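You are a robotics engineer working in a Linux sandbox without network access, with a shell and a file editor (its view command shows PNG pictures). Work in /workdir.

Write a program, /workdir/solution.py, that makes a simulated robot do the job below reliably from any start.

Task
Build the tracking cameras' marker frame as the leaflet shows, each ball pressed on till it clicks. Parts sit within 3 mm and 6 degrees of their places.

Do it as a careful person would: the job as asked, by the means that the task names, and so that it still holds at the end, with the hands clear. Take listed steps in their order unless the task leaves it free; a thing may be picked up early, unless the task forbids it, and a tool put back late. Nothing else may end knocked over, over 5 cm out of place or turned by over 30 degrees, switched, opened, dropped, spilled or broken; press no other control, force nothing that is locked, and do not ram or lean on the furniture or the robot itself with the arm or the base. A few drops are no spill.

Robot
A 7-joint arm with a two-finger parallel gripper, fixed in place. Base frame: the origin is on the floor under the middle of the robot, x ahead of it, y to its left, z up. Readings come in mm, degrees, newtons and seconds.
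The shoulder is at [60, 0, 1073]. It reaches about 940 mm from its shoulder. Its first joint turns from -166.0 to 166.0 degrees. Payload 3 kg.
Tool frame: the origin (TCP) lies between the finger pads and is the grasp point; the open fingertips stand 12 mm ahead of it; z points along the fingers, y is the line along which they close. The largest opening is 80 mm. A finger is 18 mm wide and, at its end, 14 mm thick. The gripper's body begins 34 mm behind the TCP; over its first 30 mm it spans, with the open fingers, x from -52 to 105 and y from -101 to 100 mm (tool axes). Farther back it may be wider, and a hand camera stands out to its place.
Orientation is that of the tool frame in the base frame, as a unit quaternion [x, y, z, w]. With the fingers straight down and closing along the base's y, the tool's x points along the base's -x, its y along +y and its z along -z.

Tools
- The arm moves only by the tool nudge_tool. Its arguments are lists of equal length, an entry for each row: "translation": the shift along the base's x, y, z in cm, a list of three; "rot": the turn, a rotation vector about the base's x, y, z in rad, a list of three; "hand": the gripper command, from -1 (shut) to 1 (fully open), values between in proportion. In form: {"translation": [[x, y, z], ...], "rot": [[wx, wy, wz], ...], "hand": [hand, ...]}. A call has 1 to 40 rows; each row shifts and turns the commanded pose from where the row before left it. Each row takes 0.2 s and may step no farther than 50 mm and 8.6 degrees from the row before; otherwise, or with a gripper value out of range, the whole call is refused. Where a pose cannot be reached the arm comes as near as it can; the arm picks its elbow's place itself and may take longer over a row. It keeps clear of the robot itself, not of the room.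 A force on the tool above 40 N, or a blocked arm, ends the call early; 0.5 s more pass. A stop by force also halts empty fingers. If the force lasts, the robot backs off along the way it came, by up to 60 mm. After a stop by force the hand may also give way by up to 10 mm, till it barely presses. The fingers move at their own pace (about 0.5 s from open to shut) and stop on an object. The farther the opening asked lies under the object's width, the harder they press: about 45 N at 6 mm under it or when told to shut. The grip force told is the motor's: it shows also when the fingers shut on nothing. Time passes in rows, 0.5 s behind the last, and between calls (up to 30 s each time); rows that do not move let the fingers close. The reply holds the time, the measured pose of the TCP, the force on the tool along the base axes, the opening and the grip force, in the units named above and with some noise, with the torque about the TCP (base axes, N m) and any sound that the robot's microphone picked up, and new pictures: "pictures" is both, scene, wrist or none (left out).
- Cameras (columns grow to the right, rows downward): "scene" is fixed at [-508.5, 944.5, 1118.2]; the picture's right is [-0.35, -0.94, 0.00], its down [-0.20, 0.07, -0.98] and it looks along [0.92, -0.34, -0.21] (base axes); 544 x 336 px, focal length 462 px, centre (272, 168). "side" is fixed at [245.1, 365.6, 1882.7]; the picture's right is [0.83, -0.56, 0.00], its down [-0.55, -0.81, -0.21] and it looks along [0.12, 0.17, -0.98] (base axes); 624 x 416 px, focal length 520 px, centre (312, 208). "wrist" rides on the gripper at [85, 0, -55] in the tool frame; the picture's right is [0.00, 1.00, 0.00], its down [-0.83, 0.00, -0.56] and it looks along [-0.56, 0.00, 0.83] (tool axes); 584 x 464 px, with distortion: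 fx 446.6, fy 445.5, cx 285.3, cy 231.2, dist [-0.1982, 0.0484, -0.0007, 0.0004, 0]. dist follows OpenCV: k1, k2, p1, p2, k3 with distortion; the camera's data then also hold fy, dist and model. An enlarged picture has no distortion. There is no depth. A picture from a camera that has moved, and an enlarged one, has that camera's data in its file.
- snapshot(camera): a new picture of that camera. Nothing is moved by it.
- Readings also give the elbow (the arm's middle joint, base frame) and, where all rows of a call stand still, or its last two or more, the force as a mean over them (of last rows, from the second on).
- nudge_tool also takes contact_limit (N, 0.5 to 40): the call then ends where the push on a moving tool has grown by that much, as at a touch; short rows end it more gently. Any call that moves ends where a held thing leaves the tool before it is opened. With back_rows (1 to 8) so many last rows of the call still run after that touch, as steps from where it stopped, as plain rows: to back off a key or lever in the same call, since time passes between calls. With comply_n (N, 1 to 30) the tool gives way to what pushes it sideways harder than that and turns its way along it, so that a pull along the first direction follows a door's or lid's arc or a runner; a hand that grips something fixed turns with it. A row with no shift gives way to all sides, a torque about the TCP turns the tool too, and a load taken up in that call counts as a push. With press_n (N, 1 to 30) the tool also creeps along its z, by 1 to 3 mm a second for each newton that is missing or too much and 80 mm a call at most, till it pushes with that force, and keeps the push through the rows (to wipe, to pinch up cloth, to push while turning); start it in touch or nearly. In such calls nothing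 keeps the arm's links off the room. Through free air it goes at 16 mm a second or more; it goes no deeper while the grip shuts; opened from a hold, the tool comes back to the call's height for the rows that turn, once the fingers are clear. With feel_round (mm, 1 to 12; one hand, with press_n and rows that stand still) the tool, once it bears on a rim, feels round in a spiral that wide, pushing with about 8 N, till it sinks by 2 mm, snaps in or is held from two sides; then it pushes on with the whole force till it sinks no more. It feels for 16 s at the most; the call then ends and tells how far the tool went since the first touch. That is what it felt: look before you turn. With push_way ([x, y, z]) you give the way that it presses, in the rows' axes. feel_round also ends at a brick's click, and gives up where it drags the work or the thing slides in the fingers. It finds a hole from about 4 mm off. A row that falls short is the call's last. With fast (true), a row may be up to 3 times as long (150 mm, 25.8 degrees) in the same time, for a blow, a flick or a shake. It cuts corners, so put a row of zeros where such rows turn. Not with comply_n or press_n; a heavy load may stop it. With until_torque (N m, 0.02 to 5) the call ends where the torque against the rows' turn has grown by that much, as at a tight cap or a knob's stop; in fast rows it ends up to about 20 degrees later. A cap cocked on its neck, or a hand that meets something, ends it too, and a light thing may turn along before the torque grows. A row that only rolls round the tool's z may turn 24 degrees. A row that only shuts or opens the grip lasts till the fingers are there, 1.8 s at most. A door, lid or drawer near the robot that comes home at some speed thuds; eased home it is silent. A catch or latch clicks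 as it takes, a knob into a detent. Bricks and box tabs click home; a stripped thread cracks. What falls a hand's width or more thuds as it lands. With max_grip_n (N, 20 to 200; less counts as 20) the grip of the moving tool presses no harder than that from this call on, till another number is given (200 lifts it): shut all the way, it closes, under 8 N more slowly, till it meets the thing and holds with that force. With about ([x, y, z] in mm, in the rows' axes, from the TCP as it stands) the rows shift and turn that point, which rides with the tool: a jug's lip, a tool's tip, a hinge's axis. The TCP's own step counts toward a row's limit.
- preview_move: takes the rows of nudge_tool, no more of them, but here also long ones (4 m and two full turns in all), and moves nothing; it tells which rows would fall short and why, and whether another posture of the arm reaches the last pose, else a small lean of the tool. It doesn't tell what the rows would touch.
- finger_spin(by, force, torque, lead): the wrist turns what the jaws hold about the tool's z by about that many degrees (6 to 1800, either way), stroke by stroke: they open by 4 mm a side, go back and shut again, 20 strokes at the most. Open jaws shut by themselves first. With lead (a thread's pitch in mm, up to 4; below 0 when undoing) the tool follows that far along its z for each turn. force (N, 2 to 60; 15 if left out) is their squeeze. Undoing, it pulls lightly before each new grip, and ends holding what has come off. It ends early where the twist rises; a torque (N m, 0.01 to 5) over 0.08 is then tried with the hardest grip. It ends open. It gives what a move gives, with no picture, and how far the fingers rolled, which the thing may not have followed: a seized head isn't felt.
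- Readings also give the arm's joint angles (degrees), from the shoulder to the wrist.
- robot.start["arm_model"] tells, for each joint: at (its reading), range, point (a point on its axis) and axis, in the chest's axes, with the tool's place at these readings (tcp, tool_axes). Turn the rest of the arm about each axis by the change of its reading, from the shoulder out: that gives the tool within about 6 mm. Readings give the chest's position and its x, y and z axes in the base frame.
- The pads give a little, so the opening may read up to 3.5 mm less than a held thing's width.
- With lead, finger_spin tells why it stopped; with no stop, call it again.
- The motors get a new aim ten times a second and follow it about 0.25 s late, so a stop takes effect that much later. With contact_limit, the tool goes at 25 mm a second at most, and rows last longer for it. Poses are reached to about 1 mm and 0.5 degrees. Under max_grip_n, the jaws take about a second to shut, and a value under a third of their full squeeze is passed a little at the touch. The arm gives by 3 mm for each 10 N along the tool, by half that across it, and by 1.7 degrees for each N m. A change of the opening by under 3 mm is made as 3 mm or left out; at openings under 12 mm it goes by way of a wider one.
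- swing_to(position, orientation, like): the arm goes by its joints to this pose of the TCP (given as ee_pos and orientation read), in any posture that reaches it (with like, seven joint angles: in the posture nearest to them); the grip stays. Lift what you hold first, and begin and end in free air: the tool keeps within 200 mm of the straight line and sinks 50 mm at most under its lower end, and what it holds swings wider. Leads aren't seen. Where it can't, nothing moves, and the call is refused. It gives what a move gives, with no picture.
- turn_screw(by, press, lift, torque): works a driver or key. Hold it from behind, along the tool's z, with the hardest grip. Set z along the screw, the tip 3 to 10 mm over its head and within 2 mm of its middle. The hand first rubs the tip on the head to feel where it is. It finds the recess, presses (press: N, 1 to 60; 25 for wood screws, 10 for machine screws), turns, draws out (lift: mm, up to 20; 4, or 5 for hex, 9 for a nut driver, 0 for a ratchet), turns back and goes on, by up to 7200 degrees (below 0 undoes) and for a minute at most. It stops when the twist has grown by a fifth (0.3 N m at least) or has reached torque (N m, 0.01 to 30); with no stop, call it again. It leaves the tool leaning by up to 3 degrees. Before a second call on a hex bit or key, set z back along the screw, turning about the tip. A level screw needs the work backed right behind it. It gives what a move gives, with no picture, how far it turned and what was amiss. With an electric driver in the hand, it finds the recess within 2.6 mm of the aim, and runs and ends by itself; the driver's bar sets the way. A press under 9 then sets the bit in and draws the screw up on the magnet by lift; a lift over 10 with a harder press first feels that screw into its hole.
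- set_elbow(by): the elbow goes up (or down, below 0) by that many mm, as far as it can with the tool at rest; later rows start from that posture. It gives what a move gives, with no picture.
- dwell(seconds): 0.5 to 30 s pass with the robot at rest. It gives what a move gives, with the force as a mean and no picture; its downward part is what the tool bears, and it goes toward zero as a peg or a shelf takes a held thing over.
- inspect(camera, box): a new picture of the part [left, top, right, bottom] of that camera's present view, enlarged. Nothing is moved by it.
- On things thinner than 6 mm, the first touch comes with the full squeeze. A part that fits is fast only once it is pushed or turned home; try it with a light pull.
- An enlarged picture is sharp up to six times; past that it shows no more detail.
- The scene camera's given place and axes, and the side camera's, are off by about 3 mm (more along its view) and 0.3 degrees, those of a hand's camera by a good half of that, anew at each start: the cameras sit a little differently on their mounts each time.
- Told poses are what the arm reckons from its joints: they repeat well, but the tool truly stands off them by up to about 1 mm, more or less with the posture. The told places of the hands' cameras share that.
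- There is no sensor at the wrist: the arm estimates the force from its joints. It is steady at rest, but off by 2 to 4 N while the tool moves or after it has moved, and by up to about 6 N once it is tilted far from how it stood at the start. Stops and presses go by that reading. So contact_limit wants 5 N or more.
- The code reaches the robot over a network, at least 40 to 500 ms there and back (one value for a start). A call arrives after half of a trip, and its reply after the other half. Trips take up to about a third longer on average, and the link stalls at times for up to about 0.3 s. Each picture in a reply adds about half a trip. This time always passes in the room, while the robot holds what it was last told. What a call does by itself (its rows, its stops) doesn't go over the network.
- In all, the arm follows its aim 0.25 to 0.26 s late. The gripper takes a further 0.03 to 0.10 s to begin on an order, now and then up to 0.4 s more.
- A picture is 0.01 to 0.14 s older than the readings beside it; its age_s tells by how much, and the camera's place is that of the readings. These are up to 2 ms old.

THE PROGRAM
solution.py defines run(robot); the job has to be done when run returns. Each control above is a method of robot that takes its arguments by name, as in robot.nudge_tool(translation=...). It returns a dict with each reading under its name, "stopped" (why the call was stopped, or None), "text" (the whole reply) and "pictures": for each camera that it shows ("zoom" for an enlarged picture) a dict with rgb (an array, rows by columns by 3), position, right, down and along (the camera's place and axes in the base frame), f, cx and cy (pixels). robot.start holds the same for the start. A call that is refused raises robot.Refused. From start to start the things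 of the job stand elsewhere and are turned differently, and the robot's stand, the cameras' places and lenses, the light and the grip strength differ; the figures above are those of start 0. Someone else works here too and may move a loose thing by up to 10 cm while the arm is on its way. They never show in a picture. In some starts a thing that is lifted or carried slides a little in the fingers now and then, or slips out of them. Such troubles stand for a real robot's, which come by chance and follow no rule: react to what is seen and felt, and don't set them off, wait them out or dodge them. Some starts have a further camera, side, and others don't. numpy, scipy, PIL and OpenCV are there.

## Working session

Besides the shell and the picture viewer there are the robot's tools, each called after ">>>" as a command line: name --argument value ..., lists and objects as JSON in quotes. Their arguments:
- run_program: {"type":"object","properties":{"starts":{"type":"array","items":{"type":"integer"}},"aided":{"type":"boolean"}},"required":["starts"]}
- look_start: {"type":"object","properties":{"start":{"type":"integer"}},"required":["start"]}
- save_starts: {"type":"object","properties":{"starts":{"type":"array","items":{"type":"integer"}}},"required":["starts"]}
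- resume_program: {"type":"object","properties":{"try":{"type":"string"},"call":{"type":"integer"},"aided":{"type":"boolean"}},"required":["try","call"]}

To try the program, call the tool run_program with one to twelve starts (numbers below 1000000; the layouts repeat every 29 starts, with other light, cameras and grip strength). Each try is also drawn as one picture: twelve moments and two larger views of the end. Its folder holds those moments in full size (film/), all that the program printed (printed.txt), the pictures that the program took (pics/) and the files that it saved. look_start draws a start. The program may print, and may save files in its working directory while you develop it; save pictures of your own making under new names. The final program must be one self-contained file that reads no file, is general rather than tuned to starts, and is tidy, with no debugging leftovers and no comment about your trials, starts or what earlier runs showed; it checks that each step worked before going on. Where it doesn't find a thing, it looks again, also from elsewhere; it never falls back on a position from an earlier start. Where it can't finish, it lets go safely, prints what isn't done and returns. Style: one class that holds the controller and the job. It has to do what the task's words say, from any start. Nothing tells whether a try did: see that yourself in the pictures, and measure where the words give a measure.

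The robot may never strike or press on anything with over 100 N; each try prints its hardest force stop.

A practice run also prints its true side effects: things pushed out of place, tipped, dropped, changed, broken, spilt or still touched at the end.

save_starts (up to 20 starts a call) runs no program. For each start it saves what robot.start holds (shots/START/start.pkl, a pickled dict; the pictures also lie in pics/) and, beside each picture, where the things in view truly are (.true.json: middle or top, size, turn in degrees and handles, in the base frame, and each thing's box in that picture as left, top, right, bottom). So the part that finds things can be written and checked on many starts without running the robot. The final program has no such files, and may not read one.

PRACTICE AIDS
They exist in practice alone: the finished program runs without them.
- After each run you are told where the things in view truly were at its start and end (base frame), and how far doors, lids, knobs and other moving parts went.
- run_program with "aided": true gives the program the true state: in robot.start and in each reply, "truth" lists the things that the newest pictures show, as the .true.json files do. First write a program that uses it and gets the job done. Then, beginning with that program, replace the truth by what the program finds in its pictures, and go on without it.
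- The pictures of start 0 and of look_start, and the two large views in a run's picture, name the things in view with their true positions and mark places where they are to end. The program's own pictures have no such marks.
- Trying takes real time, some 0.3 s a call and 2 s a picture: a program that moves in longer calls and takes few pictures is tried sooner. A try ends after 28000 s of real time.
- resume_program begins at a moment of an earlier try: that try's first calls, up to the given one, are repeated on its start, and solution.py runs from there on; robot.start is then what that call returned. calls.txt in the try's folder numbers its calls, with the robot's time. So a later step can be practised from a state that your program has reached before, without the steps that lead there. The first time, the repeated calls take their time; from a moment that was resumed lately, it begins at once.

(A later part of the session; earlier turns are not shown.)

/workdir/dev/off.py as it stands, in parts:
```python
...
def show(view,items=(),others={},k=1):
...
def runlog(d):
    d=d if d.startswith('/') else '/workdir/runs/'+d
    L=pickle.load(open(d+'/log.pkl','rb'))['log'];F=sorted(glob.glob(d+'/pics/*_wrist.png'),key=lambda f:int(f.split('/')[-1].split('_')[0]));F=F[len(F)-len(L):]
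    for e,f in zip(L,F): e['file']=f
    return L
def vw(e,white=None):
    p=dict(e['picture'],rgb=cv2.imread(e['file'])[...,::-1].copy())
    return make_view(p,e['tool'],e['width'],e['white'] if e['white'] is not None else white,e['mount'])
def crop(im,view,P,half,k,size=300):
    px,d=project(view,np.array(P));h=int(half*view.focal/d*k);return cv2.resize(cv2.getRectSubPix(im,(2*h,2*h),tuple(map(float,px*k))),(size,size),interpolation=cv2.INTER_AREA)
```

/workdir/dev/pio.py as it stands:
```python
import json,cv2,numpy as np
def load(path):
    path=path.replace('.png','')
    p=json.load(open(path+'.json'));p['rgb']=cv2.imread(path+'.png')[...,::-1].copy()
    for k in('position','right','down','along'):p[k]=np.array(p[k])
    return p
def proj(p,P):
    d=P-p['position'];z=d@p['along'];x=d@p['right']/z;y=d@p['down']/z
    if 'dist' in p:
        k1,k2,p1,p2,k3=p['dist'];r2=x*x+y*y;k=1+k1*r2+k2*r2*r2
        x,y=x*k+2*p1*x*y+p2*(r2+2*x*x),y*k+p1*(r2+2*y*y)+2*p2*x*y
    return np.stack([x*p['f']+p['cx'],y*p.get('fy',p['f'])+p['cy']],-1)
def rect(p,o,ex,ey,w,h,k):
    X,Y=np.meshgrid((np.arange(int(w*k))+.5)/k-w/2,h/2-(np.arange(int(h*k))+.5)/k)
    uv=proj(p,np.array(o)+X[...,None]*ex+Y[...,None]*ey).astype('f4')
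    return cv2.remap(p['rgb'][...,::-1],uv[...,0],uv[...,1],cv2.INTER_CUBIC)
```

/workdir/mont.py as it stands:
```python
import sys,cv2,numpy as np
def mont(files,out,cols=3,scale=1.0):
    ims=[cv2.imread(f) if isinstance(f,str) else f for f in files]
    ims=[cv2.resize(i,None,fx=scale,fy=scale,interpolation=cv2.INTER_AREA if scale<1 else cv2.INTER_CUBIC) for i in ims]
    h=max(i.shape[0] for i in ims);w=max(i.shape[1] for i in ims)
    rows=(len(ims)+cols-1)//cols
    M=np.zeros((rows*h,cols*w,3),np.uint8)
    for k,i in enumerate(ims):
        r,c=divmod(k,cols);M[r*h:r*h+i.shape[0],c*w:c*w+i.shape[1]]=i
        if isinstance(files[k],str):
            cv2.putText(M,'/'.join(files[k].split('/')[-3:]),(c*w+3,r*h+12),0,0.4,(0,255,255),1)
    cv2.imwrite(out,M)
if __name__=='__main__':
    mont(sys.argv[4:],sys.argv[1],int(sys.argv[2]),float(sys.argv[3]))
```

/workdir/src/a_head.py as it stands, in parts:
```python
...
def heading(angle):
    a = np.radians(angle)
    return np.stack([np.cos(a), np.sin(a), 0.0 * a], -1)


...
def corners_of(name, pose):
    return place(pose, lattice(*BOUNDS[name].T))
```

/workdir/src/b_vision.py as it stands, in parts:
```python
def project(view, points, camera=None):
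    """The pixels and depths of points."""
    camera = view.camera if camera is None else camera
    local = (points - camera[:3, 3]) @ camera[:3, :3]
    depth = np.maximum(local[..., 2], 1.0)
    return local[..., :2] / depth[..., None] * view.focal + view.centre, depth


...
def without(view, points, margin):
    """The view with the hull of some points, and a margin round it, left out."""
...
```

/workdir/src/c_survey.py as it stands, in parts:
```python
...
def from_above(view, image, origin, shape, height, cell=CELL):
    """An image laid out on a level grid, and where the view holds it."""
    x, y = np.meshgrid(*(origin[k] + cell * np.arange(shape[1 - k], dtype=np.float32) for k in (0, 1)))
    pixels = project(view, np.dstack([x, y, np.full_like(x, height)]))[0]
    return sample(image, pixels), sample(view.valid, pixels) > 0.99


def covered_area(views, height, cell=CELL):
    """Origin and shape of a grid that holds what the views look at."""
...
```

```bash
cd /workdir && sed -n 1,330p src/f_job.py
```

```text
class FrameBuilder:
    """Finds the parts with the hand camera, plans each move round them and builds the frame."""

    def __init__(self, robot):
        self.robot = robot
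        start = robot.start
        self.model, self.chest = start["arm_model"], np.array(start["chest position"])
        self.shoulder = self.chest + self.model["point"][0]
        self.clicked = False
        self.read(start)
        self.tool = self.aim = tool_poses(np.array([self.model["at"]]), self.model, self.chest)[0]
        self.lens = np.linalg.inv(self.tool) @ camera_pose(start["pictures"]["wrist"])
        self.bearing = self.bearing_of(self.tool[:3, 3])
        self.opening = 80.0
        self.mount = np.eye(4)
        self.white = self.table = self.ground = None
        self.parts, self.built = {}, set()
        self.held = self.grip = None
        self.surveys = 0
        self.surveyed = self.calibrated = self.sited = False

    # Moving

    def read(self, reply):
        self.reply = reply
        self.tool = make_pose(reply["ee_pos"], Rotation.from_quat(reply["orientation"]).as_rotvec(degrees=True))
        self.joints = np.array(reply["joint angles"])
        self.width = reply["grip_width"]
        self.clicked |= "snap" in str(reply.get("heard"))

    def bearing_of(self, point):
        x, y = (point - self.shoulder)[:2]
        return np.degrees(np.arctan2(y, x))

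    def follow(self, way, **options):
        """Moves through some poses, a row for each, and tells whether nothing ended the move early."""
        legs = list(zip([self.aim, *way], way))
        self.read(self.robot.nudge_tool(
            translation=[((b - a)[:3, 3] / 10).tolist() for a, b in legs],
            rot=[np.radians(turn_between(a, b)).tolist() for a, b in legs],
            hand=[self.opening / 40 - 1] * len(legs), pictures="none", **options))
        arrived = not self.reply["stopped"] and "out of reach" not in self.reply["text"]
        self.aim = way[-1] if arrived else self.tool
        self.check_hold()
        return arrived

    def move(self, target, step=40.0, **options):
        return self.follow(between(self.aim, target, step), **options)

    def rise(self, height, step=40.0):
        return self.move(shifted(self.aim, height * UP), step)

    def set_opening(self, opening):
        if opening != self.opening:
            self.opening = opening
            self.read(self.robot.nudge_tool(translation=[[0, 0, 0]] * 3, rot=[[0, 0, 0]] * 3,
                                            hand=[opening / 40 - 1] * 3, pictures="none"))

    def check_hold(self):
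        if self.held and self.width < KINDS[kind_of(self.held)].width - 7:
            name, self.held = self.held, None
            del self.parts[name]
            raise RuntimeError(f"the {name} has left the fingers")

    def is_free(self, tools):
        """Whether the hand and what it holds stay well clear of everything at these poses."""
        if self.table is None:
            return True
        bodies = [(tools, hand_boxes(self.width))]
        if self.held:
            bodies.append((tools @ self.grip, BOUNDS[self.held][None]))
        return all(lowest(*body).min() > self.table + 25
                   and all(gaps(*body, points).min() > MARGINS.get(name, 3) + 8
                           for name, points in clouds_of(self.parts, self.held).items()) for body in bodies)

    def travel(self, target):
        """Swings to a pose by the lowest free way, rising before and sinking after as needed."""
        for _ in range(14):
            ends = np.array([shifted(target, lift * UP) for lift in
                             np.arange(0, max(self.aim[2, 3] - target[2, 3], 0) + 70, 22)])
            for end, joints, strain in zip(ends, *postures(ends, self.shoulder)):
                way = tool_poses(np.linspace(self.joints, joints, 40), self.model, self.chest)
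                if np.isfinite(strain) and self.is_free(way) and self.swing(end, joints):
                    if end[2, 3] > target[2, 3] and not self.move(target):
                        raise RuntimeError("the hand was stopped on its way")
                    return
            if not self.rise(25):
                self.move(shifted(self.aim, -30 * heading(self.bearing_of(self.aim[:3, 3]))))
        raise RuntimeError("there is no free way for the hand")

    def swing(self, target, joints):
        try:
            self.read(self.robot.swing_to(position=target[:3, 3].tolist(), like=joints.tolist(),
                                          orientation=Rotation.from_matrix(target[:3, :3]).as_quat().tolist()))
        except self.robot.Refused:
            return False
        self.aim = self.tool if self.reply["stopped"] else target
        self.check_hold()
        if self.reply["stopped"]:
            raise RuntimeError("the hand was stopped on its way")
        return True

    def sink(self, distance, give, step=1.2):
        """Lowers the tool by a distance, or till it lags so far behind its aim; tells how far it went."""
        top, lag = self.tool[2, 3], self.tool[2, 3] - self.aim[2, 3]
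        while top - self.tool[2, 3] < distance and self.tool[2, 3] - self.aim[2, 3] - lag < give:
            if not self.rise(-step):
                break
        return top - self.tool[2, 3]

    def unload(self):
        self.rise(max(self.tool[2, 3] - self.aim[2, 3] - 0.5, 0.0), step=4)

    # Seeing

    def snap(self):
        picture = self.robot.snapshot(camera="wrist")["pictures"]["wrist"]
        self.tool = camera_pose(picture) @ np.linalg.inv(self.lens)
        if self.held:
            self.parts[self.held] = self.tool @ self.grip
        return picture, self.tool, self.width

    def look(self):
        return make_view(*self.snap(), self.white, self.mount)

    def others(self, name):
        return {other: pose for other, pose in self.parts.items() if other != name}

    def match(self, name, pose, view, reach):
        """A part's pose near the expected one, and the share of its outline that the view bears out."""
        turn = 0 if is_round(name) else 4
        pose = search(name, pose, [view], self.others(name), reach, turn)
        return fit(name, pose, [view], self.others(name), (3, 3, 0.3, 0, 0, turn), reach / 3)[:2]

    def locate(self, name, views):
        """Measures a part from near: its height from all the views, its place from the last."""
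        others, turn = self.others(name), 0 if is_round(name) else 1
        pose, support = self.match(name, self.parts[name], views[-1], 9 if len(views) == 1 else 2.5)
        if len(views) > 1:
            pose = fit(name, pose, [views[0], views[-1]], others, (2, 2, 2, 0, 0, turn), 1.2)[0]
            pose, support, _ = fit(name, pose, views[-1:], others, (0.3, 0.3, 0, 0, 0, 0.3 * turn), 1.0)
        if support < 0.4:
            raise RuntimeError(f"the {name} is not where it was")
        self.parts[name] = pose

    def best_match(self, name, poses, views):
        """Of some likely poses of a part, the one that the views bear out best, or None."""
        best, best_support = None, 0.45
        for pose in poses:
            sizes = [outline_size(view, name, pose, self.others(name)) for view in views]
            pose, support = self.match(name, pose, views[np.argmax(sizes)], 9)
            middle = middle_of(name, pose)[None]
            taken = any(gaps(other[None], BOUNDS[n][None], middle)[0] == 0 for n, other in self.others(name).items())
            if support > best_support and not taken:
                best, best_support = pose, support
        return best

    def find(self, name, views, classes):
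        pose = None
        if is_round(name) and "holder" in self.parts:
            slots = [self.parts["holder"] @ make_pose(slot) for slot in HOLDER_SLOTS[kind_of(name)]]
            pose = self.best_match(name, slots, views)
        if pose is None and name not in BALLS:
            pose = self.best_match(name, guesses(name, make_pose(self.table * UP), views, classes), views)
        return pose

    def survey(self):
        """Looks over the table from high up, from other places each time, and finds all the parts."""
        radius, tilt = ((520, 12), (560, 18), (470, 8))[self.surveys % 3]
        self.surveys += 1
        self.set_opening(80.0)
        bearings = np.linspace(max(self.bearing - 75, -95), min(self.bearing + 75, 95), 8)
        if self.bearing_of(self.tool[:3, 3]) > bearings.mean():
            bearings = bearings[::-1]
        shots = []
        for bearing in bearings:
            self.travel(hand_pose(self.shoulder + radius * heading(bearing) + 225 * UP, bearing + 180, tilt))
            shots.append(self.snap())
        self.white = table_colour([shot[0] for shot in shots])
        self.interpret([make_view(*shot, self.white, self.mount) for shot in shots])

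    def interpret(self, views):
        if not self.calibrated:
            self.table = find_table_height(views)
        leaflet = find_leaflet(views, self.table)
        if leaflet is not None:
            self.parts["leaflet"] = leaflet
        elif "leaflet" not in self.parts:
            raise RuntimeError("the leaflet is not in sight")
        views = [without(view, corners_of("leaflet", self.parts["leaflet"]), 3) for view in views]
        classes = [classify(view) for view in views]
        known, self.parts = self.parts, {"leaflet": self.parts["leaflet"]}
        for name in ("holder", "block", *BASES):
            if name in self.built and BASES[name] in self.parts:
                pose = self.parts[BASES[name]] @ SEATS[name]
            else:
                pose = self.best_match(name, [known[name]], views) if name in known else None
                pose = self.find(name, views, classes) if pose is None else pose
            if pose is not None:
                self.parts[name] = pose
        missing = [name for name in MODELS if name not in self.parts]
        if missing:
            raise RuntimeError("not in sight: " + ", ".join(missing))
        self.ground = find_ground(views, self.table, self.parts)
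        self.surveyed, self.sited = True, False

    def viewpoints(self, spot, distance, tilt):
        """The free poses, all round, from which the camera looks at a spot."""
        tools = np.array([hand_pose((0, 0, 0), yaw, tilt) for yaw in range(0, 360, 15)])
        tools[:, :3, 3] = spot - (tools @ self.lens @ [0, 0, distance, 1])[:, :3]
        strains = postures(tools, self.shoulder)[1]
        return [tool for tool, strain in zip(tools, strains) if strain < 1.2 and self.is_free(tool[None])]

    def calibrate(self):
        """Finds the camera's true place on the hand, and the table's height, from views round the block."""
        views, seen = [], []
        for tilt in (30, 0, 30, 0, 30, 0):
            tools = self.viewpoints(middle_of("block", self.parts["block"]), 250, tilt)
            if tools:
                seen.append(max(tools, key=lambda tool: sum(np.linalg.norm(turn_between(tool, other)) ** 0.5
                                                            for other in seen)))
                self.travel(seen[-1])
                views.append(self.look())
                self.locate("block", views[-1:])
        pose, support, mount = fit("block", self.parts["block"], views, self.others("block"), (5, 5, 8, 0, 0, 3),
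                                   reach=6, camera_slack=(1, 1, 1, 0.1, 0.1, 0.1))
        if len(views) < 3 or support < 0.3:
            raise RuntimeError("the views of the block disagree")
        self.parts = {name: shifted(part, (pose[2, 3] - self.table) * UP) for name, part in self.parts.items()}
        self.parts["block"], self.table, self.mount = pose, pose[2, 3], self.mount @ mount
        self.calibrated, self.surveyed = True, False

    # Planning

    def is_loose(self, name):
        return name in BASES and name not in self.built

    def rooms(self, frames, boxes, clouds):
        """For each thing and each way (a row of frames), the room that the boxes leave beyond its margin."""
        return {name: gaps(frames.reshape(-1, 4, 4), boxes, points).reshape(frames.shape[:2]).min(1)
                - MARGINS.get(name, 3) for name, points in clouds.items()}

    def crowding(self, frames, boxes, clouds):
        cost = np.zeros(len(frames))
        for name, room in self.rooms(frames, boxes, clouds).items():
            cost += np.where(room < 0, BLOCKED if self.is_loose(name) else np.inf, 0.6 * np.maximum(1 - room / 18, 0) ** 2)
        return cost

    def effort(self, ways, opening, clouds, swivels=SWIVELS):
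        """The cost of each way (a row of tool poses) for the arm and the hand."""
        boxes, tools = hand_boxes(opening), ways.reshape(-1, 4, 4)
        joints, strain = postures(tools, self.shoulder, swivels)
        strain[lowest(tools, boxes) < self.table + 0.5] = np.inf
        cost = strain.reshape(ways.shape[:2]).max(1)
        cost[(np.abs(np.diff(joints.reshape(*ways.shape[:2], 7), axis=1)) > 90).any((1, 2))] = np.inf
        possible = np.isfinite(cost)
        cost[possible] += self.crowding(ways[possible], boxes, clouds)
        return cost

    def efforts(self, name, poses, grips, clouds):
        ways = (poses[:, None] @ grips).reshape(-1, 1, 4, 4)
        return self.effort(ways, opening_for(name), clouds).reshape(len(poses), -1)

    def plan(self, name, parts, goals, goal_costs, anyhow=False):
        """The cheapest way to take a part and to set it down at one of the goals."""
        clouds, starts = clouds_of(parts, name), spun(name, parts[name])
        grips, costs = grips_of(name, anyhow)
        takes, puts = self.efforts(name, starts, grips, clouds), self.efforts(name, goals, grips, clouds)
        puts += goal_costs[:, None]
        costs = costs + takes.min(0) + puts.min(0)
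        best = np.argmin(costs)
        return Plan(costs[best], grips[best], np.array([starts[takes[:, best].argmin()], goals[puts[:, best].argmin()]]))

    def plan_fitting(self, name, parts):
        goals = spun(name, parts[BASES[name]] @ SEATS[name])
        outward = (goals[0] - parts["block"])[:3, 3] * FLAT
        against_arm = np.maximum(goals[:, :3, 0] @ outward / (np.linalg.norm(outward) + 10) - 0.4, 0)
        crowding = self.crowding(goals[:1, None], BOUNDS[name][None], clouds_of(parts, name, BASES[name]))
        return self.plan(name, parts, goals, crowding + 4 * against_arm * is_round(name))

    def outlook(self, site):
        """The cost of building the frame with the block at a site."""
        parts, cost = {**self.parts, "block": site}, 0.0
        for name, base in BASES.items():
            step = self.plan_fitting(name, parts).cost
            if np.isinf(step) and name in ARM_LENGTH:
                step = BLOCKED + self.plan_drag(name, parts).cost
            cost += min(step, 4 * BLOCKED)
            parts[name] = parts[base] @ SEATS[name]
        return cost

    def places(self, name, reach, spacing, turns, outline):
        """Level poses round a part at which an outline lies on the table, with their costs."""
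        pose = self.parts[name]
        steps = np.arange(-reach, reach + 1, spacing)
        moves = lattice(steps, steps, turns)
        poses = levels(moves + [*pose[:2, 3], yaw_of(pose)], self.table)
        points = place_all(poses, outline)
        room = lookup(self.ground, points).min(1)
        radii = np.linalg.norm((points - self.shoulder) * FLAT, axis=2)
        costs = (np.linalg.norm(moves[:, :2], axis=1) / 300 + np.abs(moves[:, 2]) / 240
                 + 3 * np.maximum(1 - room / 30, 0) ** 2 + (np.maximum(radii.max(1) - 720, 0) / 70) ** 2
                 + (np.maximum(380 - radii.min(1), 0) / 50) ** 2)
        best = np.argsort(np.where(room > 3, costs, np.inf))[:min((room > 3).sum(), 1500)]
        return poses[best], costs[best]

    def glance(self, sites):
        """A quick guess at the cost of building the frame at each site."""
        frame, gone, costs = completed({"block": np.eye(4)}), ["block"], np.zeros(len(sites))
        for name in ARM_LENGTH:
            gone.append(name)
            clouds = clouds_of(self.parts, *gone)
            costs += self.efforts(name, sites @ frame[name], grips_of(name)[0][[5, 7]], clouds).min(1)
            costs += self.crowding(sites[:, None] @ frame[name], BOUNDS[name][None], clouds)
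        for name in POST_LENGTH:
            apart = np.linalg.norm((sites @ frame[name] - self.parts["holder"])[:, :2, 3], axis=1)
            costs += 2 * np.maximum(1 - apart / 220, 0)
        return costs

    def plan_slides(self, sites):
        """For each site, the cheapest way to slide the block there."""
        block, clouds = self.parts["block"], clouds_of(self.parts, "block")
        ways = np.array([slide_way(block, site, 9) for site in sites])
        grips, costs = grips_of("block")
        costs = costs + np.stack([self.effort(ways @ grip, opening_for("block"), clouds, SWIVELS[:1]) for grip in grips], 1)
        costs += 1 + self.crowding(ways[:, 1:], BOUNDS["block"][None], clouds)[:, None]
        room = lookup(self.ground, place_all(ways[:, 1:], footprint("block")))
        costs += 2 * BLOCKED * (room < 2).mean(2).max(1)[:, None]
```

```bash
cd /workdir && sed -n 331,620p src/f_job.py; cat dev/hook.py dev/sum.sh
```

```text
        costs[np.abs(sites - block)[:, :2].max((1, 2)) < 1e-3] = 0
        return [Plan(cost.min(), grips[cost.argmin()], way) for cost, way in zip(costs, ways)]

    def plan_site(self):
        """The slide that brings the block to where the frame is built most easily."""
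        frame = completed({"block": np.eye(4)})
        outline = np.vstack([place(frame[name], footprint(name)) for name in ("block", *ARM_LENGTH)])
        sites, costs = self.places("block", 300, 20, np.arange(-180, 180, 15), outline)
        glances = self.glance(sites)
        best = np.argsort(costs + glances)[:300]
        slides = [slide._replace(cost=slide.cost + cost) for slide, cost in zip(self.plan_slides(sites[best]), costs[best])]
        shortlist = np.argsort([slide.cost for slide in slides] + glances[best])[:10]
        return min((slides[k]._replace(cost=slides[k].cost + self.outlook(slides[k].way[-1])) for k in shortlist),
                   key=lambda plan: plan.cost)

    def plan_parking(self, name, needed):
        """How to set a part down on the table, well away from the needed points and from all else."""
        turns = [0] if is_round(name) else np.arange(-180, 180, 20)
        spots, costs = self.places(name, 240, 20, turns, footprint(name))
        clouds = clouds_of(self.parts, name)
        padded = BOUNDS[name] + np.outer((-1, 1), FLAT) * (25 if is_round(name) else 12)
        costs += self.crowding(spots[:, None], padded[None], {**clouds, "needed": needed})
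        best = np.argsort(costs)[:60]
        spots, costs = spots[best], costs[best]
        costs += self.efforts(name, spots, grips_of(name)[0], clouds).min(1).clip(0, BLOCKED)
        goals = np.array([spun(name, spot) for spot in spots[np.argsort(costs)[:8]]])
        return self.plan(name, self.parts, goals.reshape(-1, 4, 4), np.repeat(np.sort(costs)[:8], goals.shape[1]), True)

    def plan_drag(self, name, parts):
        """How to draw an arm nearer with the shut fingers on its back."""
        pose, clouds = parts[name], clouds_of(parts, name)
        middle = middle_of(name, pose)
        bearing = self.bearing_of(middle)
        length = np.clip(np.linalg.norm((middle - self.shoulder) * FLAT) - 760, 40, 80)
        options = lattice((-0.25, 0, 0.25), (-60, -30, 0, 30, 60), (-25, -5, 15), (20, 35))
        grips, ways = [], []
        for station, swerve, turn, tilt in options:
            tool = hand_pose(place(pose, ((0.5 + station) * ARM_LENGTH[name], 0, THICKNESS)), bearing + turn, tilt)
            grips.append(np.linalg.inv(pose) @ tool @ make_pose(-FINGERTIP))
            ways.append(slide_way(pose, shifted(pose, -length * heading(bearing + swerve)), 4))
        grips, ways = np.array(grips), np.array(ways)
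        costs = (self.effort(ways @ grips[:, None], 0, clouds) + self.crowding(ways[:, 1:], BOUNDS[name][None], clouds)
                 + 3 * np.abs(options[:, 0]) + (options[:, 1] / 50) ** 2
                 + 2 * BLOCKED * (lookup(self.ground, place_all(ways[:, -1], footprint(name))) < 2).mean(1))
        return Plan(costs.min(), grips[costs.argmin()], ways[costs.argmin()])

    def blockers(self, name, plan):
        clouds = clouds_of(self.parts, name)
        hand = self.rooms((plan.way @ plan.grip)[None], hand_boxes(opening_for(name)), clouds)
        part = self.rooms(plan.way[None, 1:], BOUNDS[name][None], clouds)
        return [other for other in clouds if self.is_loose(other) and min(hand[other], part[other]) < 0]

    # Handling

    def approach(self, name, plan, opening):
        """Brings the hand over a part and measures the part; gives the view."""
        self.parts[name] = plan.way[0]
        self.set_opening(opening)
        self.travel(shifted(plan.way[0] @ plan.grip, 80 * UP))
        view = self.look()
        self.locate(name, [view])
        return view

    def take(self, name, plan):
        first = self.approach(name, plan, opening_for(name))
        if not self.move(self.parts[name] @ plan.grip, step=8, contact_limit=9):
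            raise RuntimeError(f"the fingers did not get down to the {name}")
        self.locate(name, [first, self.look()])
        miss = (self.parts[name] @ plan.grip - self.tool)[:3, 3]
        if np.linalg.norm(miss) > 0.6:
            self.move(shifted(self.aim, miss))
        grip = np.linalg.inv(self.tool) @ self.parts[name]
        self.set_opening(0.0)
        if abs(self.width - KINDS[kind_of(name)].width) > 3.5:
            raise RuntimeError(f"the fingers did not close on the {name}")
        self.held, self.grip = name, grip

    def lift(self):
        if not (self.rise(22, step=5) and self.rise(15)):
            raise RuntimeError(f"the {self.held} did not come up")

    def release(self):
        name, self.held = self.held, None
        self.parts[name] = self.tool @ self.grip
        self.set_opening(opening_for(name))
        self.rise(20, step=8)
        self.rise(55)

    def measure_grip(self, view):
        """Measures how the held part lies between the fingers."""
        name, others = self.held, self.others(self.held)
        expected = self.tool @ self.grip
        if outline_size(view, name, expected, others) < 25:
            return
        pivot = np.linalg.inv(self.grip)[:3, 3]
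        slack = (1, 1, 0, 0.3, 0.1, 0) if is_round(name) else (1, 1, 0, 0, 0, 1)
        pose, support, _ = fit(name, expected, [view], others, slack, 1.5, pivot)
        if support < 0.45 or abs((np.linalg.inv(expected) @ pose)[0, 3]) > 1.2:
            slack = (5, 1, 3, 0.5, 6, 0 if is_round(name) else 1)
            starts = [search(name, expected @ make_pose(pivot, (0, pitch, 0)) @ make_pose(-pivot), [view], others, 8, 0)
                      for pitch in (-8, 0, 8)]
            pose, support, _ = max((fit(name, start, [view], others, slack, 3, pivot) for start in starts),
                                   key=lambda found: found[1])
        if support < 0.3:
            raise RuntimeError(f"the {name} cannot be seen between the fingers")
        self.parts[name], self.grip = pose, np.linalg.inv(self.tool) @ pose

    def steer(self, goal):
        """Moves so that the held part comes to a pose."""
        if not self.move(goal @ np.linalg.inv(self.tool @ self.grip) @ self.aim, step=15):
            raise RuntimeError(f"the {self.held} was stopped on its way")

    def trim(self, goal):
        """The arm settles in small jerks, so it is rocked a little till the held part rests on its aim."""
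        for count in range(14):
            spot = (self.tool @ self.grip)[:3, 3]
            miss = goal[:3, 3] - spot
            if np.linalg.norm(miss * (1, 1, 0.2)) < 0.22:
                break
            gain = 1.0 if np.linalg.norm(miss * FLAT) > 0.8 else np.array([0.4, 0.4, 1.0])
            self.move(make_pose(spot + gain * miss, 0.1 * heading(137 * count)) @ shifted(self.aim, -spot), step=6)

    def height_over(self, goal):
        return (self.tool @ self.grip - goal)[2, 3]

    def insert(self, name, plan):
        """Lines the held part up by sight and feels it into its seat, trying beside the aim after a miss."""
        base, depth = BASES[name], KINDS[kind_of(name)].depth
        seat = np.linalg.inv(self.parts[base]) @ plan.way[-1]
        self.travel(shifted(plan.way[-1], (depth + 60) * UP) @ np.linalg.inv(self.grip))
        views = []

        def aim():
            views.append(self.look())
            self.measure_grip(views[-1])
            self.locate(base, views)
            return self.parts[base] @ seat

        for gap in (25, 10):
            self.steer(shifted(aim(), (depth + gap) * UP))
        for offset in OFFSETS:
            goal = aim() @ make_pose((*offset, 0))
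            self.trim(shifted(goal, (depth + 2) * UP))
            if self.sink(6, give=1.6) > 4 and self.press_home(goal):
                self.unload()
                return self.release()
            self.unload()
            self.rise(max(depth + 10 - self.height_over(goal), 0), step=6)
        raise RuntimeError(f"the {name} does not go into the {base}")

    def press_home(self, goal):
        if self.held not in BALLS:
            self.sink(self.height_over(goal) + 3, give=2.5, step=2)
            return self.height_over(goal) < 3
        self.clicked = False
        for _ in range(16):
            if self.clicked or self.reply["contact_force"][2] > 30 or not self.rise(-1.2):
                break
        return self.clicked

    def confirm(self, name):
        """Makes sure by sight that a part that was let go sits in its seat."""
        self.locate(name, [self.look()])
        seat = self.parts[BASES[name]] @ SEATS[name]
        if np.linalg.norm(middle_of(name, self.parts[name]) - middle_of(name, seat)) > 3:
            raise RuntimeError(f"the {name} has not stayed in its seat")
        self.parts[name] = seat
        self.built.add(name)

    def set_down(self, spot):
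        self.travel(shifted(spot, 40 * UP) @ np.linalg.inv(self.grip))
        self.measure_grip(self.look())
        self.steer(shifted(spot, 6 * UP))
        self.sink(12, give=1.2)
        self.unload()
        self.release()

    def slide_block(self, plan):
        self.take("block", plan)
        way = slide_way(self.parts["block"], plan.way[-1], 40)
        arrived = self.follow(way @ np.linalg.inv(way[0]) @ self.aim, contact_limit=25)
        self.release()
        self.locate("block", [self.look()])
        miss = corners_of("block", self.parts["block"]) - corners_of("block", way[-1])
        self.sited = arrived and np.abs(miss).max() < 6

    def drag(self, name, plan):
        self.approach(name, plan, 0.0)
        if not self.move(shifted(self.parts[name] @ plan.grip, 5 * UP), step=8, contact_limit=9):
            raise RuntimeError(f"the fingers did not get down to the {name}")
        self.sink(12, give=1.8)
        self.move(shifted(self.aim, (plan.way[-1] - plan.way[0])[:3, 3]), step=4, contact_limit=15)
        self.rise(60)
        self.set_opening(80.0)
        self.parts[name] = shifted(self.parts[name], 0.7 * (plan.way[-1] - plan.way[0])[:3, 3])
        self.surveyed = False

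    # The job

    def needed_for(self, name, plan):
        """Points that a plan, and the frame that is to come, need free."""
        site = plan.way[-1] if name == "block" else self.parts["block"]
        return np.vstack([swept(plan.way @ plan.grip, hand_boxes(opening_for(name))), swept(plan.way, BOUNDS[name][None]),
                          *clouds_of(completed({"block": site})).values()])

    def move_aside(self, name, needed):
        plan = self.plan_parking(name, needed)
        if np.isfinite(plan.cost) and not self.blockers(name, plan):
            self.take(name, plan)
            self.lift()
            return self.set_down(plan.way[-1])
        plan = self.plan_drag(name, self.parts) if name in ARM_LENGTH else plan
        if np.isinf(plan.cost):
            raise RuntimeError(f"the {name} cannot be reached")
        self.drag(name, plan)

    def make_way(self, name, plan):
        """Moves aside a loose part that is in a plan's way; tells whether there was one."""
        blockers = self.blockers(name, plan)
        if blockers:
            self.move_aside(blockers[0], self.needed_for(name, plan))
        return bool(blockers)

    def site_block(self):
        plan = self.plan_site()
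        if np.isinf(plan.cost):
            raise RuntimeError("there is no place for the frame")
        if np.allclose(plan.way[0], plan.way[-1], atol=1e-3):
            self.sited = True
        elif not self.make_way("block", plan):
            self.slide_block(plan)

    def advance(self, name):
        """Fits a part, or first brings nearer what could not be taken, or clears the way."""
        frame, parts = completed({"block": self.parts["block"]}), dict(self.parts)
        for part in self.left_to_do()[:2 if name == "red arm" else 1]:
            if np.isinf(self.plan_fitting(part, parts).cost):
                return self.move_aside(part, np.vstack([*clouds_of(frame).values()]))
            parts[part] = frame[part]
        plan = self.plan_fitting(name, self.parts)
        if not self.make_way(name, plan):
            self.take(name, plan)
            self.lift()
            self.insert(name, plan)
            self.confirm(name)

    def back_off(self):
        """Sets down what the hand holds and lifts the open hand clear."""
        if self.held in BASES:
            self.unload()
            self.lift()
            self.parts[self.held] = self.tool @ self.grip
            self.set_down(self.plan_parking(self.held, self.parts["block"][None, :3, 3]).way[-1])
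        elif self.held:
            self.release()
        else:
            self.set_opening(min(max(self.opening, self.width + 15), 80.0))
            self.rise(60)

    def left_to_do(self):
        return [name for name in BASES if name not in self.built]

    def build(self):
        setbacks = 0
        for _ in range(60):
            try:
                if not self.surveyed:
                    self.survey()
                elif not self.calibrated:
                    self.calibrate()
                elif not (self.sited or self.built):
                    self.site_block()
                elif self.left_to_do():
                    self.advance(self.left_to_do()[0])
                else:
                    break
            except RuntimeError as trouble:
                print(f"Setback: {trouble}.")
                self.surveyed, setbacks = False, setbacks + 1
                self.back_off()
                if setbacks > 6:
                    break
        self.rise(100)
        print("Not fitted: " + ", ".join(self.left_to_do()) + "." if self.left_to_do() else "The frame is built.")


def run(robot):
    FrameBuilder(robot).build()


import pickle as _pk, time as _tm, traceback as _tb
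np.set_printoptions(precision=2, suppress=True, linewidth=200)
_LOG = []
def _rv(P): return Rotation.from_matrix(P[:3, :3]).as_rotvec(degrees=True)
def _hook(name, before=None, after=None):
    inner = getattr(FrameBuilder, name)
    def outer(self, *a, **k):
        t0 = _tm.process_time(); memo = before(self, *a, **k) if before else None
        r = inner(self, *a, **k)
        if after: after(self, r, memo, _tm.process_time() - t0, *a, **k)
        return r
    setattr(FrameBuilder, name, outer)
def _say(self, *a): print(f"[{self.reply.get('time', 0):.0f} p{len(_LOG)}]", *a)
_fit = fit; _last = {}
def fit(*a, **k):
    r = _fit(*a, **k); _last['support'] = r[1]; _last['n'] = _last.get('n', 0) + 1; return r
_snap = FrameBuilder.snap
def _snap2(self):
    real = self.robot
    class R:
        def snapshot(_, **k):
            r = real.snapshot(**k); _last['truth'] = r.get('truth'); return r
    self.robot = R()
    try: r = _snap(self)
    finally: self.robot = real
    _LOG.append(dict(picture={k: v for k, v in r[0].items() if k != 'rgb'}, tool=r[1], width=r[2], parts=dict(self.parts), held=self.held, grip=self.grip, mount=self.mount, white=self.white, table=self.table, truth=_last['truth'], notes=[], built=set(self.built)))
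    return r
FrameBuilder.snap = _snap2
def _loc(self, r, memo, dt, name, views):
    e = np.linalg.inv(memo) @ self.parts[name]; _LOG[-1]['notes'].append(('locate', name, self.parts[name], len(views)))
    _say(self, '   loc', name, len(views), 'd', e[:3, 3], f"{yaw_of(e):.2f} sup {_last['support']:.2f} z {self.parts[name][2, 3] - self.table:.2f}")
_hook('locate', lambda s, n, v: s.parts[n], _loc)
def _gr(self, r, memo, dt, view):
    e = np.linalg.inv(memo[0]) @ self.grip; _LOG[-1]['notes'].append(('grip', self.held, self.parts[self.held], 1))
    _say(self, '   grip', self.held, 'd', e[:3, 3], _rv(e), f"sup {_last['support']:.2f} tcp", np.linalg.inv(self.grip)[:3, 3], 'LOOSE' * (_last['n'] - memo[1] > 1))
_hook('measure_grip', lambda s, v: (s.grip, _last['n']), _gr)
def _st(self, r, memo, dt, goal):
    _last['steer'] = (np.linalg.inv(goal) @ self.tool @ self.grip)
_hook('trim', None, _st)
def _sk(self, r, memo, dt, distance, give, step=1.2):
    e = _last.pop('steer', None)
    _say(self, f'   sink {r:.1f}/{distance:.1f} lag {self.tool[2, 3] - self.aim[2, 3]:.1f}', 'F', self.reply['contact_force'], 'drift', (self.tool - memo)[:2, 3], *(() if e is None else ('from', e[:3, 3], _rv(e))))
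_hook('sink', lambda s, *a, **k: s.tool, _sk)
_hook('press_home', None, lambda s, r, m, dt, goal: _say(s, '   home', r, f'over {s.height_over(goal):.1f}', s.reply['contact_force'], s.reply.get('heard')))
def _pl(tag):
    def f(self, r, memo, dt, *a, **k):
        _say(self, tag, a[:1], f'cost {r.cost:.1f} cpu {dt:.1f} grip', r.grip[:3, 3], f'tilt {np.degrees(np.arcsin(r.grip[2, 0])):.0f}', r.way[0][:2, 3], f'{yaw_of(r.way[0]):.0f} ->', r.way[-1][:2, 3], f'{yaw_of(r.way[-1]):.0f}')
    return f
_hook('plan_site', None, _pl('SITE')); _hook('plan_parking', None, _pl('PARK'))
_hook('approach', lambda s, n, p, o: _pl('TAKE')(s, p, 0, 0, n))
_hook('take', None, lambda s, r, m, dt, n, p: _say(s, '   width', s.width, 'F', s.reply['contact_force'], 'q', s.joints.round().astype(int)))
_hook('drag', lambda s, n, p: _say(s, 'DRAG', n))
def _iv(self, r, memo, dt, views):
    _say(self, f'SURVEY cpu {dt:.1f} table {self.table:.1f}', {n: p[:3, 3].round().astype(int).tolist() for n, p in self.parts.items()})
    _last.setdefault('worlds', []).append((self.table, dict(self.parts), tuple(self.ground), dict(self.robot.start, pictures={'wrist': {k: v for k, v in self.robot.start['pictures']['wrist'].items() if k != 'rgb'}})))
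_hook('interpret', None, _iv)
_hook('calibrate', None, lambda s, r, m, dt: _say(s, f"CALIB table {s.table:.2f} sup {_last['support']:.2f} mount", s.mount[:3, 3], _rv(s.mount)))
_hook('swing', None, lambda s, r, m, dt, t, j: (not r or np.abs(s.joints - j).max() > 6) and _say(s, '   swing', r, t[:3, 3], j, s.joints))
_hook('follow', None, lambda s, r, m, dt, w, **k: (not r or s.reply.get('heard') not in (None, 'snap')) and _say(s, '   STOP', s.reply['stopped'], s.reply.get('heard'), s.reply['contact_force'], (s.tool - w[-1])[:3, 3], [l for l in s.reply['text'].split('\n') if 'reach' in l]))
def _ch(self):
    if self.held and self.width < KINDS[kind_of(self.held)].width - 7:
        _say(self, 'DROP', self.held, 'at', (self.tool @ self.grip)[:3, 3], 'from', _last['took'], [l for l in self.reply['text'].split('\n') if l.split(':')[0] not in self.robot.start and 'joints allow' not in l], [f.name for f in _tb.extract_stack()[-7:-2] if f.name != 'outer'])
        _last['drop'] = self.held
_hook('check_hold', _ch)
_hook('lift', lambda s: _last.update(took=(s.tool[:3, 3].round(), s.reply['time'])))
def _tr(self, views):
    if _last.get('drop'):
        n = _last.pop('drop'); n = 'marker ball' if n in BALLS else n
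        _say(self, 'LIES', {(tuple(t['centre']), t['yaw'], t['tilt']) for e in _LOG[-len(views):] for t in e['truth'] or () if t['name'] == n})
_hook('interpret', _tr)
def run(robot):
    try: FrameBuilder(robot).build()
    except Exception: print(_tb.format_exc())
    _pk.dump(dict(log=_LOG, worlds=_last.get('worlds')), open('log.pkl', 'wb'))
    print('cpu', round(_tm.process_time()), '\n' + '.' * 1500)
#!/bin/bash
for d in /workdir/runs/$1_start*; do echo "== ${d##*/} sinks: $(grep -o 'sink [0-9.-]*/6' $d/printed.txt | sed 's/sink //;s/\/6//' | tr '\n' ' ')"; grep "Setback\|LOOSE\|STOP\|DROP\|LIES\|DRAG\|PARK\|Error\|fitted\|built\|swing False" $d/printed.txt | cut -c1-${2:-200}; done
```

```bash
cd /workdir && cat dev/off.py; ls runs/016_start1 runs/017_start20; grep -h "DROP\|LIES" runs/01[67]_*/printed.txt | cut -c1-260; grep -h "home" runs/017_start{2,3,12,26}/printed.txt | cut -c1-90 | grep -i snap; tail -5 runs/017_start20/calls.txt | cut -c1-200
```

```text
import sys,pickle,json,glob,numpy as np,cv2,time
sys.path[:0]=['/workdir','/workdir/dev']
from mont import mont
from plan import truth
from pio import load
for f in sorted(glob.glob('/workdir/src/[a-f]_*.py')): exec(compile(open(f).read(),f,'exec'))
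np.set_printoptions(precision=2,suppress=True,linewidth=170)
NOM=np.eye(4);NOM[:3,:3]=Rotation.from_matrix(np.array([[0,1,0],[-0.8265,0,-0.563],[-0.563,0,0.8265]]).T).as_matrix();NOM[:3,3]=[85,0,-55]
def cam_of(p):
    c=make_pose(p['position']);c[:3,:3]=Rotation.from_matrix(np.column_stack([p['right'],p['down'],p['along']])).as_matrix();return c
def tool_of(p): return cam_of(p)@np.linalg.inv(NOM)
def tpose(t):
    P=level([*t['centre'][:2],t['foot_top_z'][0]],t['yaw'])
    if t['name'] in ARM_LENGTH: P=P@make_pose((-ARM_LENGTH[t['name']]/2,0,0))
    return P
def tworld(things):
    w={};k=0
    for t in things:
        n={'corner block':'block','marker holder':'holder'}.get(t['name'],t['name'])
        if n=='marker ball': n=BALLS[min(k,2)];k+=1
        if n in MODELS: w[n]=tpose(t)
    return w
def show(view,items=(),others={},k=1):
    im=np.clip(view.image[...,::-1]*170,0,255).astype('u1');im=cv2.resize(im,None,fx=k,fy=k,interpolation=cv2.INTER_CUBIC)
    for name,pose in items:
        for tone,pts,nm in contours(view,name,pose,{a:b for a,b in others.items() if a!=name}):
            px,dep=project(view,place(pose,pts));off,h=find_edges(view,tone,place(pose,pts),nm,0.7)
            for p,o,hh,dd in zip(px,off,h,dep):
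                ok=hh>0.03 and abs(o)*dd/view.focal<2.5*max(.15,.5*dd/view.focal)
                cv2.circle(im,tuple(np.round(((p+.5)*k-.5)*8).astype(int)),8,(0,255,255) if ok else (255,0,255),-1,cv2.LINE_AA,3)
    return im
def runlog(d):
    d=d if d.startswith('/') else '/workdir/runs/'+d
    L=pickle.load(open(d+'/log.pkl','rb'))['log'];F=sorted(glob.glob(d+'/pics/*_wrist.png'),key=lambda f:int(f.split('/')[-1].split('_')[0]));F=F[len(F)-len(L):]
    for e,f in zip(L,F): e['file']=f
    return L
def vw(e,white=None):
    p=dict(e['picture'],rgb=cv2.imread(e['file'])[...,::-1].copy())
    return make_view(p,e['tool'],e['width'],e['white'] if e['white'] is not None else white,e['mount'])
def crop(im,view,P,half,k,size=300):
    px,d=project(view,np.array(P));h=int(half*view.focal/d*k);return cv2.resize(cv2.getRectSubPix(im,(2*h,2*h),tuple(map(float,px*k))),(size,size),interpolation=cv2.INTER_AREA)
runs/016_start1:
calls.txt
film
film.png
log.pkl
pics
printed.txt
solution.py

runs/017_start20:
calls.txt
film
film.png
log.pkl
pics
printed.txt
solution.py
[538 p71] DROP first ball at [412.49 526.27 919.39] from (array([611., 399., 816.]), 532.0) ['heard: thud'] ['advance', 'insert', 'travel', 'swing']
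[558 p79] LIES {((663.0, 378.0, 811.0), -22.0, 0), ((349.0, 664.0, 785.0), 65.0, 79), ((354.0, 657.0, 785.0), 65.0, 79), ((351.0, 661.0, 785.0), 65.0, 79), ((353.0, 658.0, 785.0), 65.0, 79), ((561.0, 419.0, 811.0), -22.0, 0), ((350.0, 663.0, 785.0), 65.0, 79),
    _say(self, 'DROP', self.held, 'at', (self.tool @ self.grip)[:3, 3], 'from', _last['took'], [l for l in self.reply['text'].split('\n') if l.split(':')[0] not in self.robot.start and 'joints allow' not in l], [f.name for f in _tb.extract_stack()[-7:-2] if f.
[444 p60]    home True over -0.8 [0.6, -0.4, 14.3] snap
[483 p66]    home True over 0.3 [-0.4, -0.9, 12.3] snap
[531 p72]    home True over 0.3 [-0.9, -0.3, 16.9] snap
[408 p60]    home True over 0.3 [-0.6, -3.5, 16.7] snap
[452 p66]    home True over 0.6 [-1.3, -3.1, 16.7] snap
[496 p72]    home True over 0.2 [-1.9, -1.6, 15.7] snap
[430 p63]    home True over -0.1 [0.9, -2.0, 15.6] snap
[477 p69]    home True over 0.6 [0.4, -0.7, 14.3] snap
[551 p76]    home True over 0.1 [-0.6, -2.1, 17.1] snap
[609 p72]    home True over -0.1 [-2.2, -0.1, 14.7] snap
[662 p78]    home True over 0.6 [-2.0, -2.6, 15.9] snap
[737 p85]    home True over -0.1 [-2.4, -2.4, 19.0] snap
467 655.5 s snapshot
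468 657.7 s swing_to
469 657.9 s snapshot
470 662.6 s nudge_tool
471 664.1 s nudge_tool
```

```bash
cd /workdir/dev && cat > t8.py <<'E'
from off import *
tiles=[]
for d,names in (('016_start1',['red post','marker ball']),('016_start10',['blue post']),('017_start20',['marker ball'])):
    L=runlog(d)
    for n in names:
        c=[]
        for i,e in enumerate(L):
            for t in e['truth'] or ():
                if t['name']==n and t.get('tilt',0)>20:
                    v=vw(e,np.array([200,200,200.]));px,dep=project(v,np.array(t['centre']))
                    if 60<px[0]<600 and 60<px[1]<380: c.append((i,t,v))
        print(d,n,len(c),[(i,t['centre'],t['yaw'],t['tilt']) for i,t,_ in c[-2:]])
        for i,t,v in c[-3:]:
            tiles.append(crop(show(v,k=3),v,t['centre'],75 if 'post' in n else 45,3))
im=np.vstack([np.hstack((tiles+[tiles[0]*0]*4)[k:k+4]) for k in range(0,len(tiles),4)]);cv2.imwrite('/workdir/tmp/lying.png',im)
E
python t8.py
```

```text
016_start1 red post 6 [(76, [509.0, 288.0, 782.0], -180.0, 90), (77, [509.0, 288.0, 782.0], -180.0, 90)]
016_start1 marker ball 6 [(76, [717.0, 347.0, 807.0], -14.0, 79), (77, [717.0, 347.0, 807.0], -14.0, 79)]
016_start10 blue post 4 [(59, [648.0, -17.0, 796.0], 161.0, 74), (60, [648.0, -17.0, 796.0], 161.0, 74)]
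017_start20 marker ball 25 [(116, [374.0, 626.0, 785.0], 68.0, 79), (117, [374.0, 626.0, 785.0], 68.0, 79)]
```

View /workdir/tmp/lying.png

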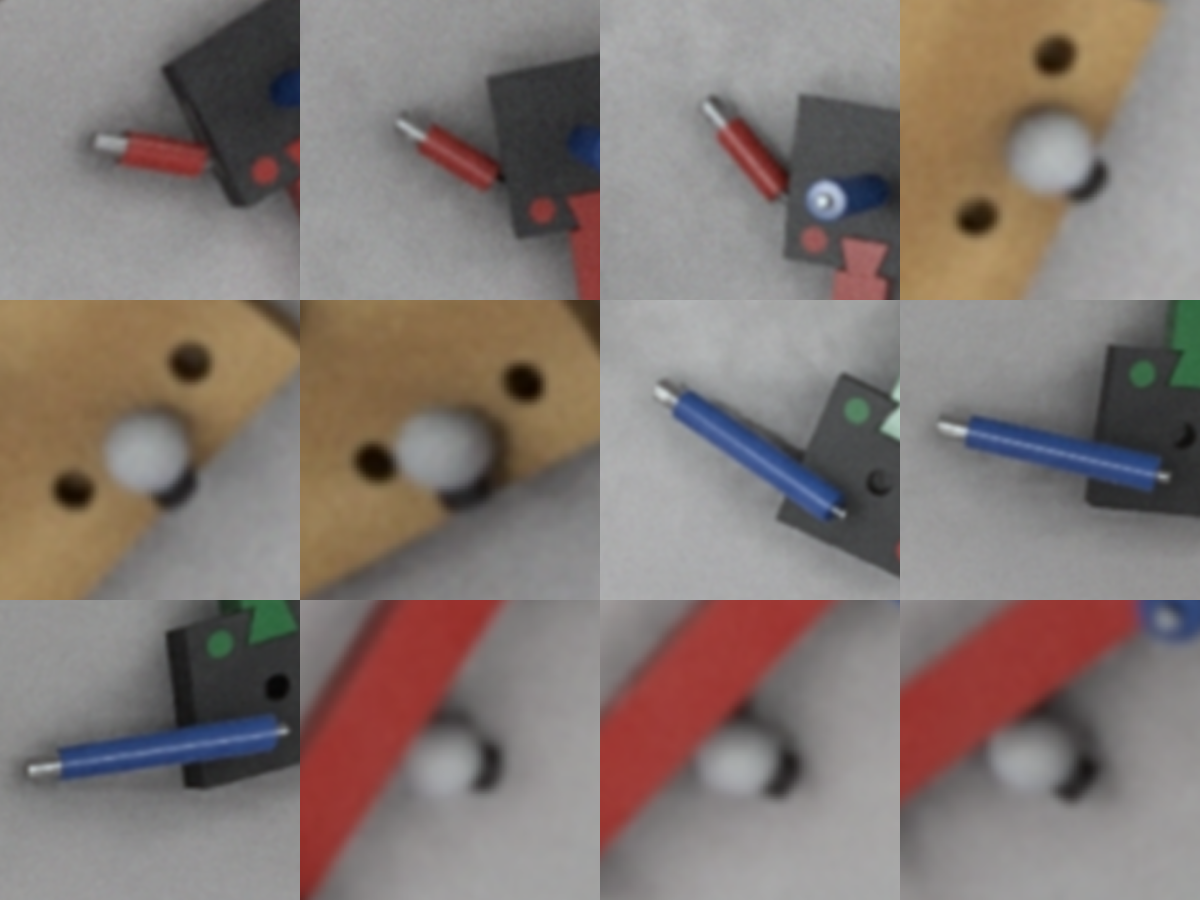

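```bash
cd /workdir/dev && cat > t9.py <<'E'
from off import *
def roundness(view, origin, shape, height):
    light, seen = from_above(view, cv2.GaussianBlur(view.image.min(2), (0, 0), 1.0), origin, shape, height, 1.5)
    def at(o): return cv2.warpAffine(light, np.float32([[1,0,-o[0]/1.5],[0,1,-o[1]/1.5]]), light.shape[::-1], borderMode=cv2.BORDER_REPLICATE)
    f=np.array([np.tanh((at(4*d)-at(12.5*d))/0.1) for d in heading(np.arange(0,360,22.5))])
    return f.mean(0)-0.5*f.std(0), seen, light
tiles=[]
for d,idx in (('016_start1',range(70,78)),('017_start20',range(71,79)),('017_start20',range(111,119))):
    L=runlog(d);E=[L[i] for i in idx if i<len(L)];V=[vw(e) for e in E];tb=E[-1]['table']
    V=[without(v,corners_of('leaflet',E[-1]['parts']['leaflet']),3) for v in V]
    T={tuple(t['centre']) for e in E for t in e['truth'] if t['name']=='marker ball'}
    print(d,len(L),sorted(T)[::2])
    for h in (15,37):
        o,s=covered_area(V,tb+h,1.5);R=[roundness(v,o,s,tb+h) for v in V]
        n=sum(r[1] for r in R);sc=(sum(r[0]*r[1] for r in R)/(n+0.3)).astype('f4');li=sum(r[2]*r[1] for r in R)/(n+1e-3)
        out=[]
        im=cv2.cvtColor(np.clip(li*200,0,255).astype('u1'),cv2.COLOR_GRAY2BGR)
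        for k in range(7):
            r,c=np.unravel_index(sc.argmax(),s);out.append((int(o[0]+1.5*c),int(o[1]+1.5*r),round(float(sc[r,c]),2)));cv2.circle(sc,(int(c),int(r)),12,-9,-1);cv2.circle(im,(int(c),int(r)),14,(0,0,255),1)
        print('  ',h,out)
        if h==15: tiles.append(cv2.resize(im,(560,660),interpolation=cv2.INTER_AREA))
cv2.imwrite('/workdir/tmp/b.png',np.hstack(tiles))
E
python t9.py
```

```text
016_start1 80 [(717.0, 347.0, 807.0), (787.0, 265.0, 811.0)]
   15 [(732, -86, 0.63), (729, 348, 0.61), (832, 8, 0.48), (768, -51, 0.48), (879, 54, 0.47), (859, 36, 0.46), (907, 81, 0.46)]
   37 [(717, 345, 0.9), (793, 268, 0.87), (739, 276, 0.86), (963, 142, 0.45), (1059, 237, 0.45), (1003, 184, 0.44), (979, 162, 0.44)]
017_start20 119 [(349.0, 664.0, 785.0), (351.0, 661.0, 785.0), (353.0, 658.0, 785.0), (355.0, 655.0, 785.0), (561.0, 419.0, 811.0)]
   15 [(354, 660, 0.79), (660, 52, 0.64), (-121, 844, 0.62), (-19, 945, 0.53), (678, 387, 0.52), (571, 426, 0.52), (-49, 915, 0.51)]
   37 [(566, 420, 0.91), (668, 379, 0.9), (-114, 829, 0.62), (24, 969, 0.5), (54, 999, 0.48), (86, 1030, 0.48), (1037, 415, 0.48)]
017_start20 119 [(374.0, 626.0, 785.0), (663.0, 378.0, 811.0)]
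   15 [(378, 625, 0.89), (659, 52, 0.64), (-122, 844, 0.6), (575, 429, 0.59), (680, 387, 0.54), (-50, 915, 0.53), (5, 969, 0.53)]
   37 [(566, 420, 0.92), (669, 380, 0.9), (374, 614, 0.83), (-114, 825, 0.59), (-92, 848, 0.5), (963, 348, 0.49), (1041, 420, 0.49)]
```

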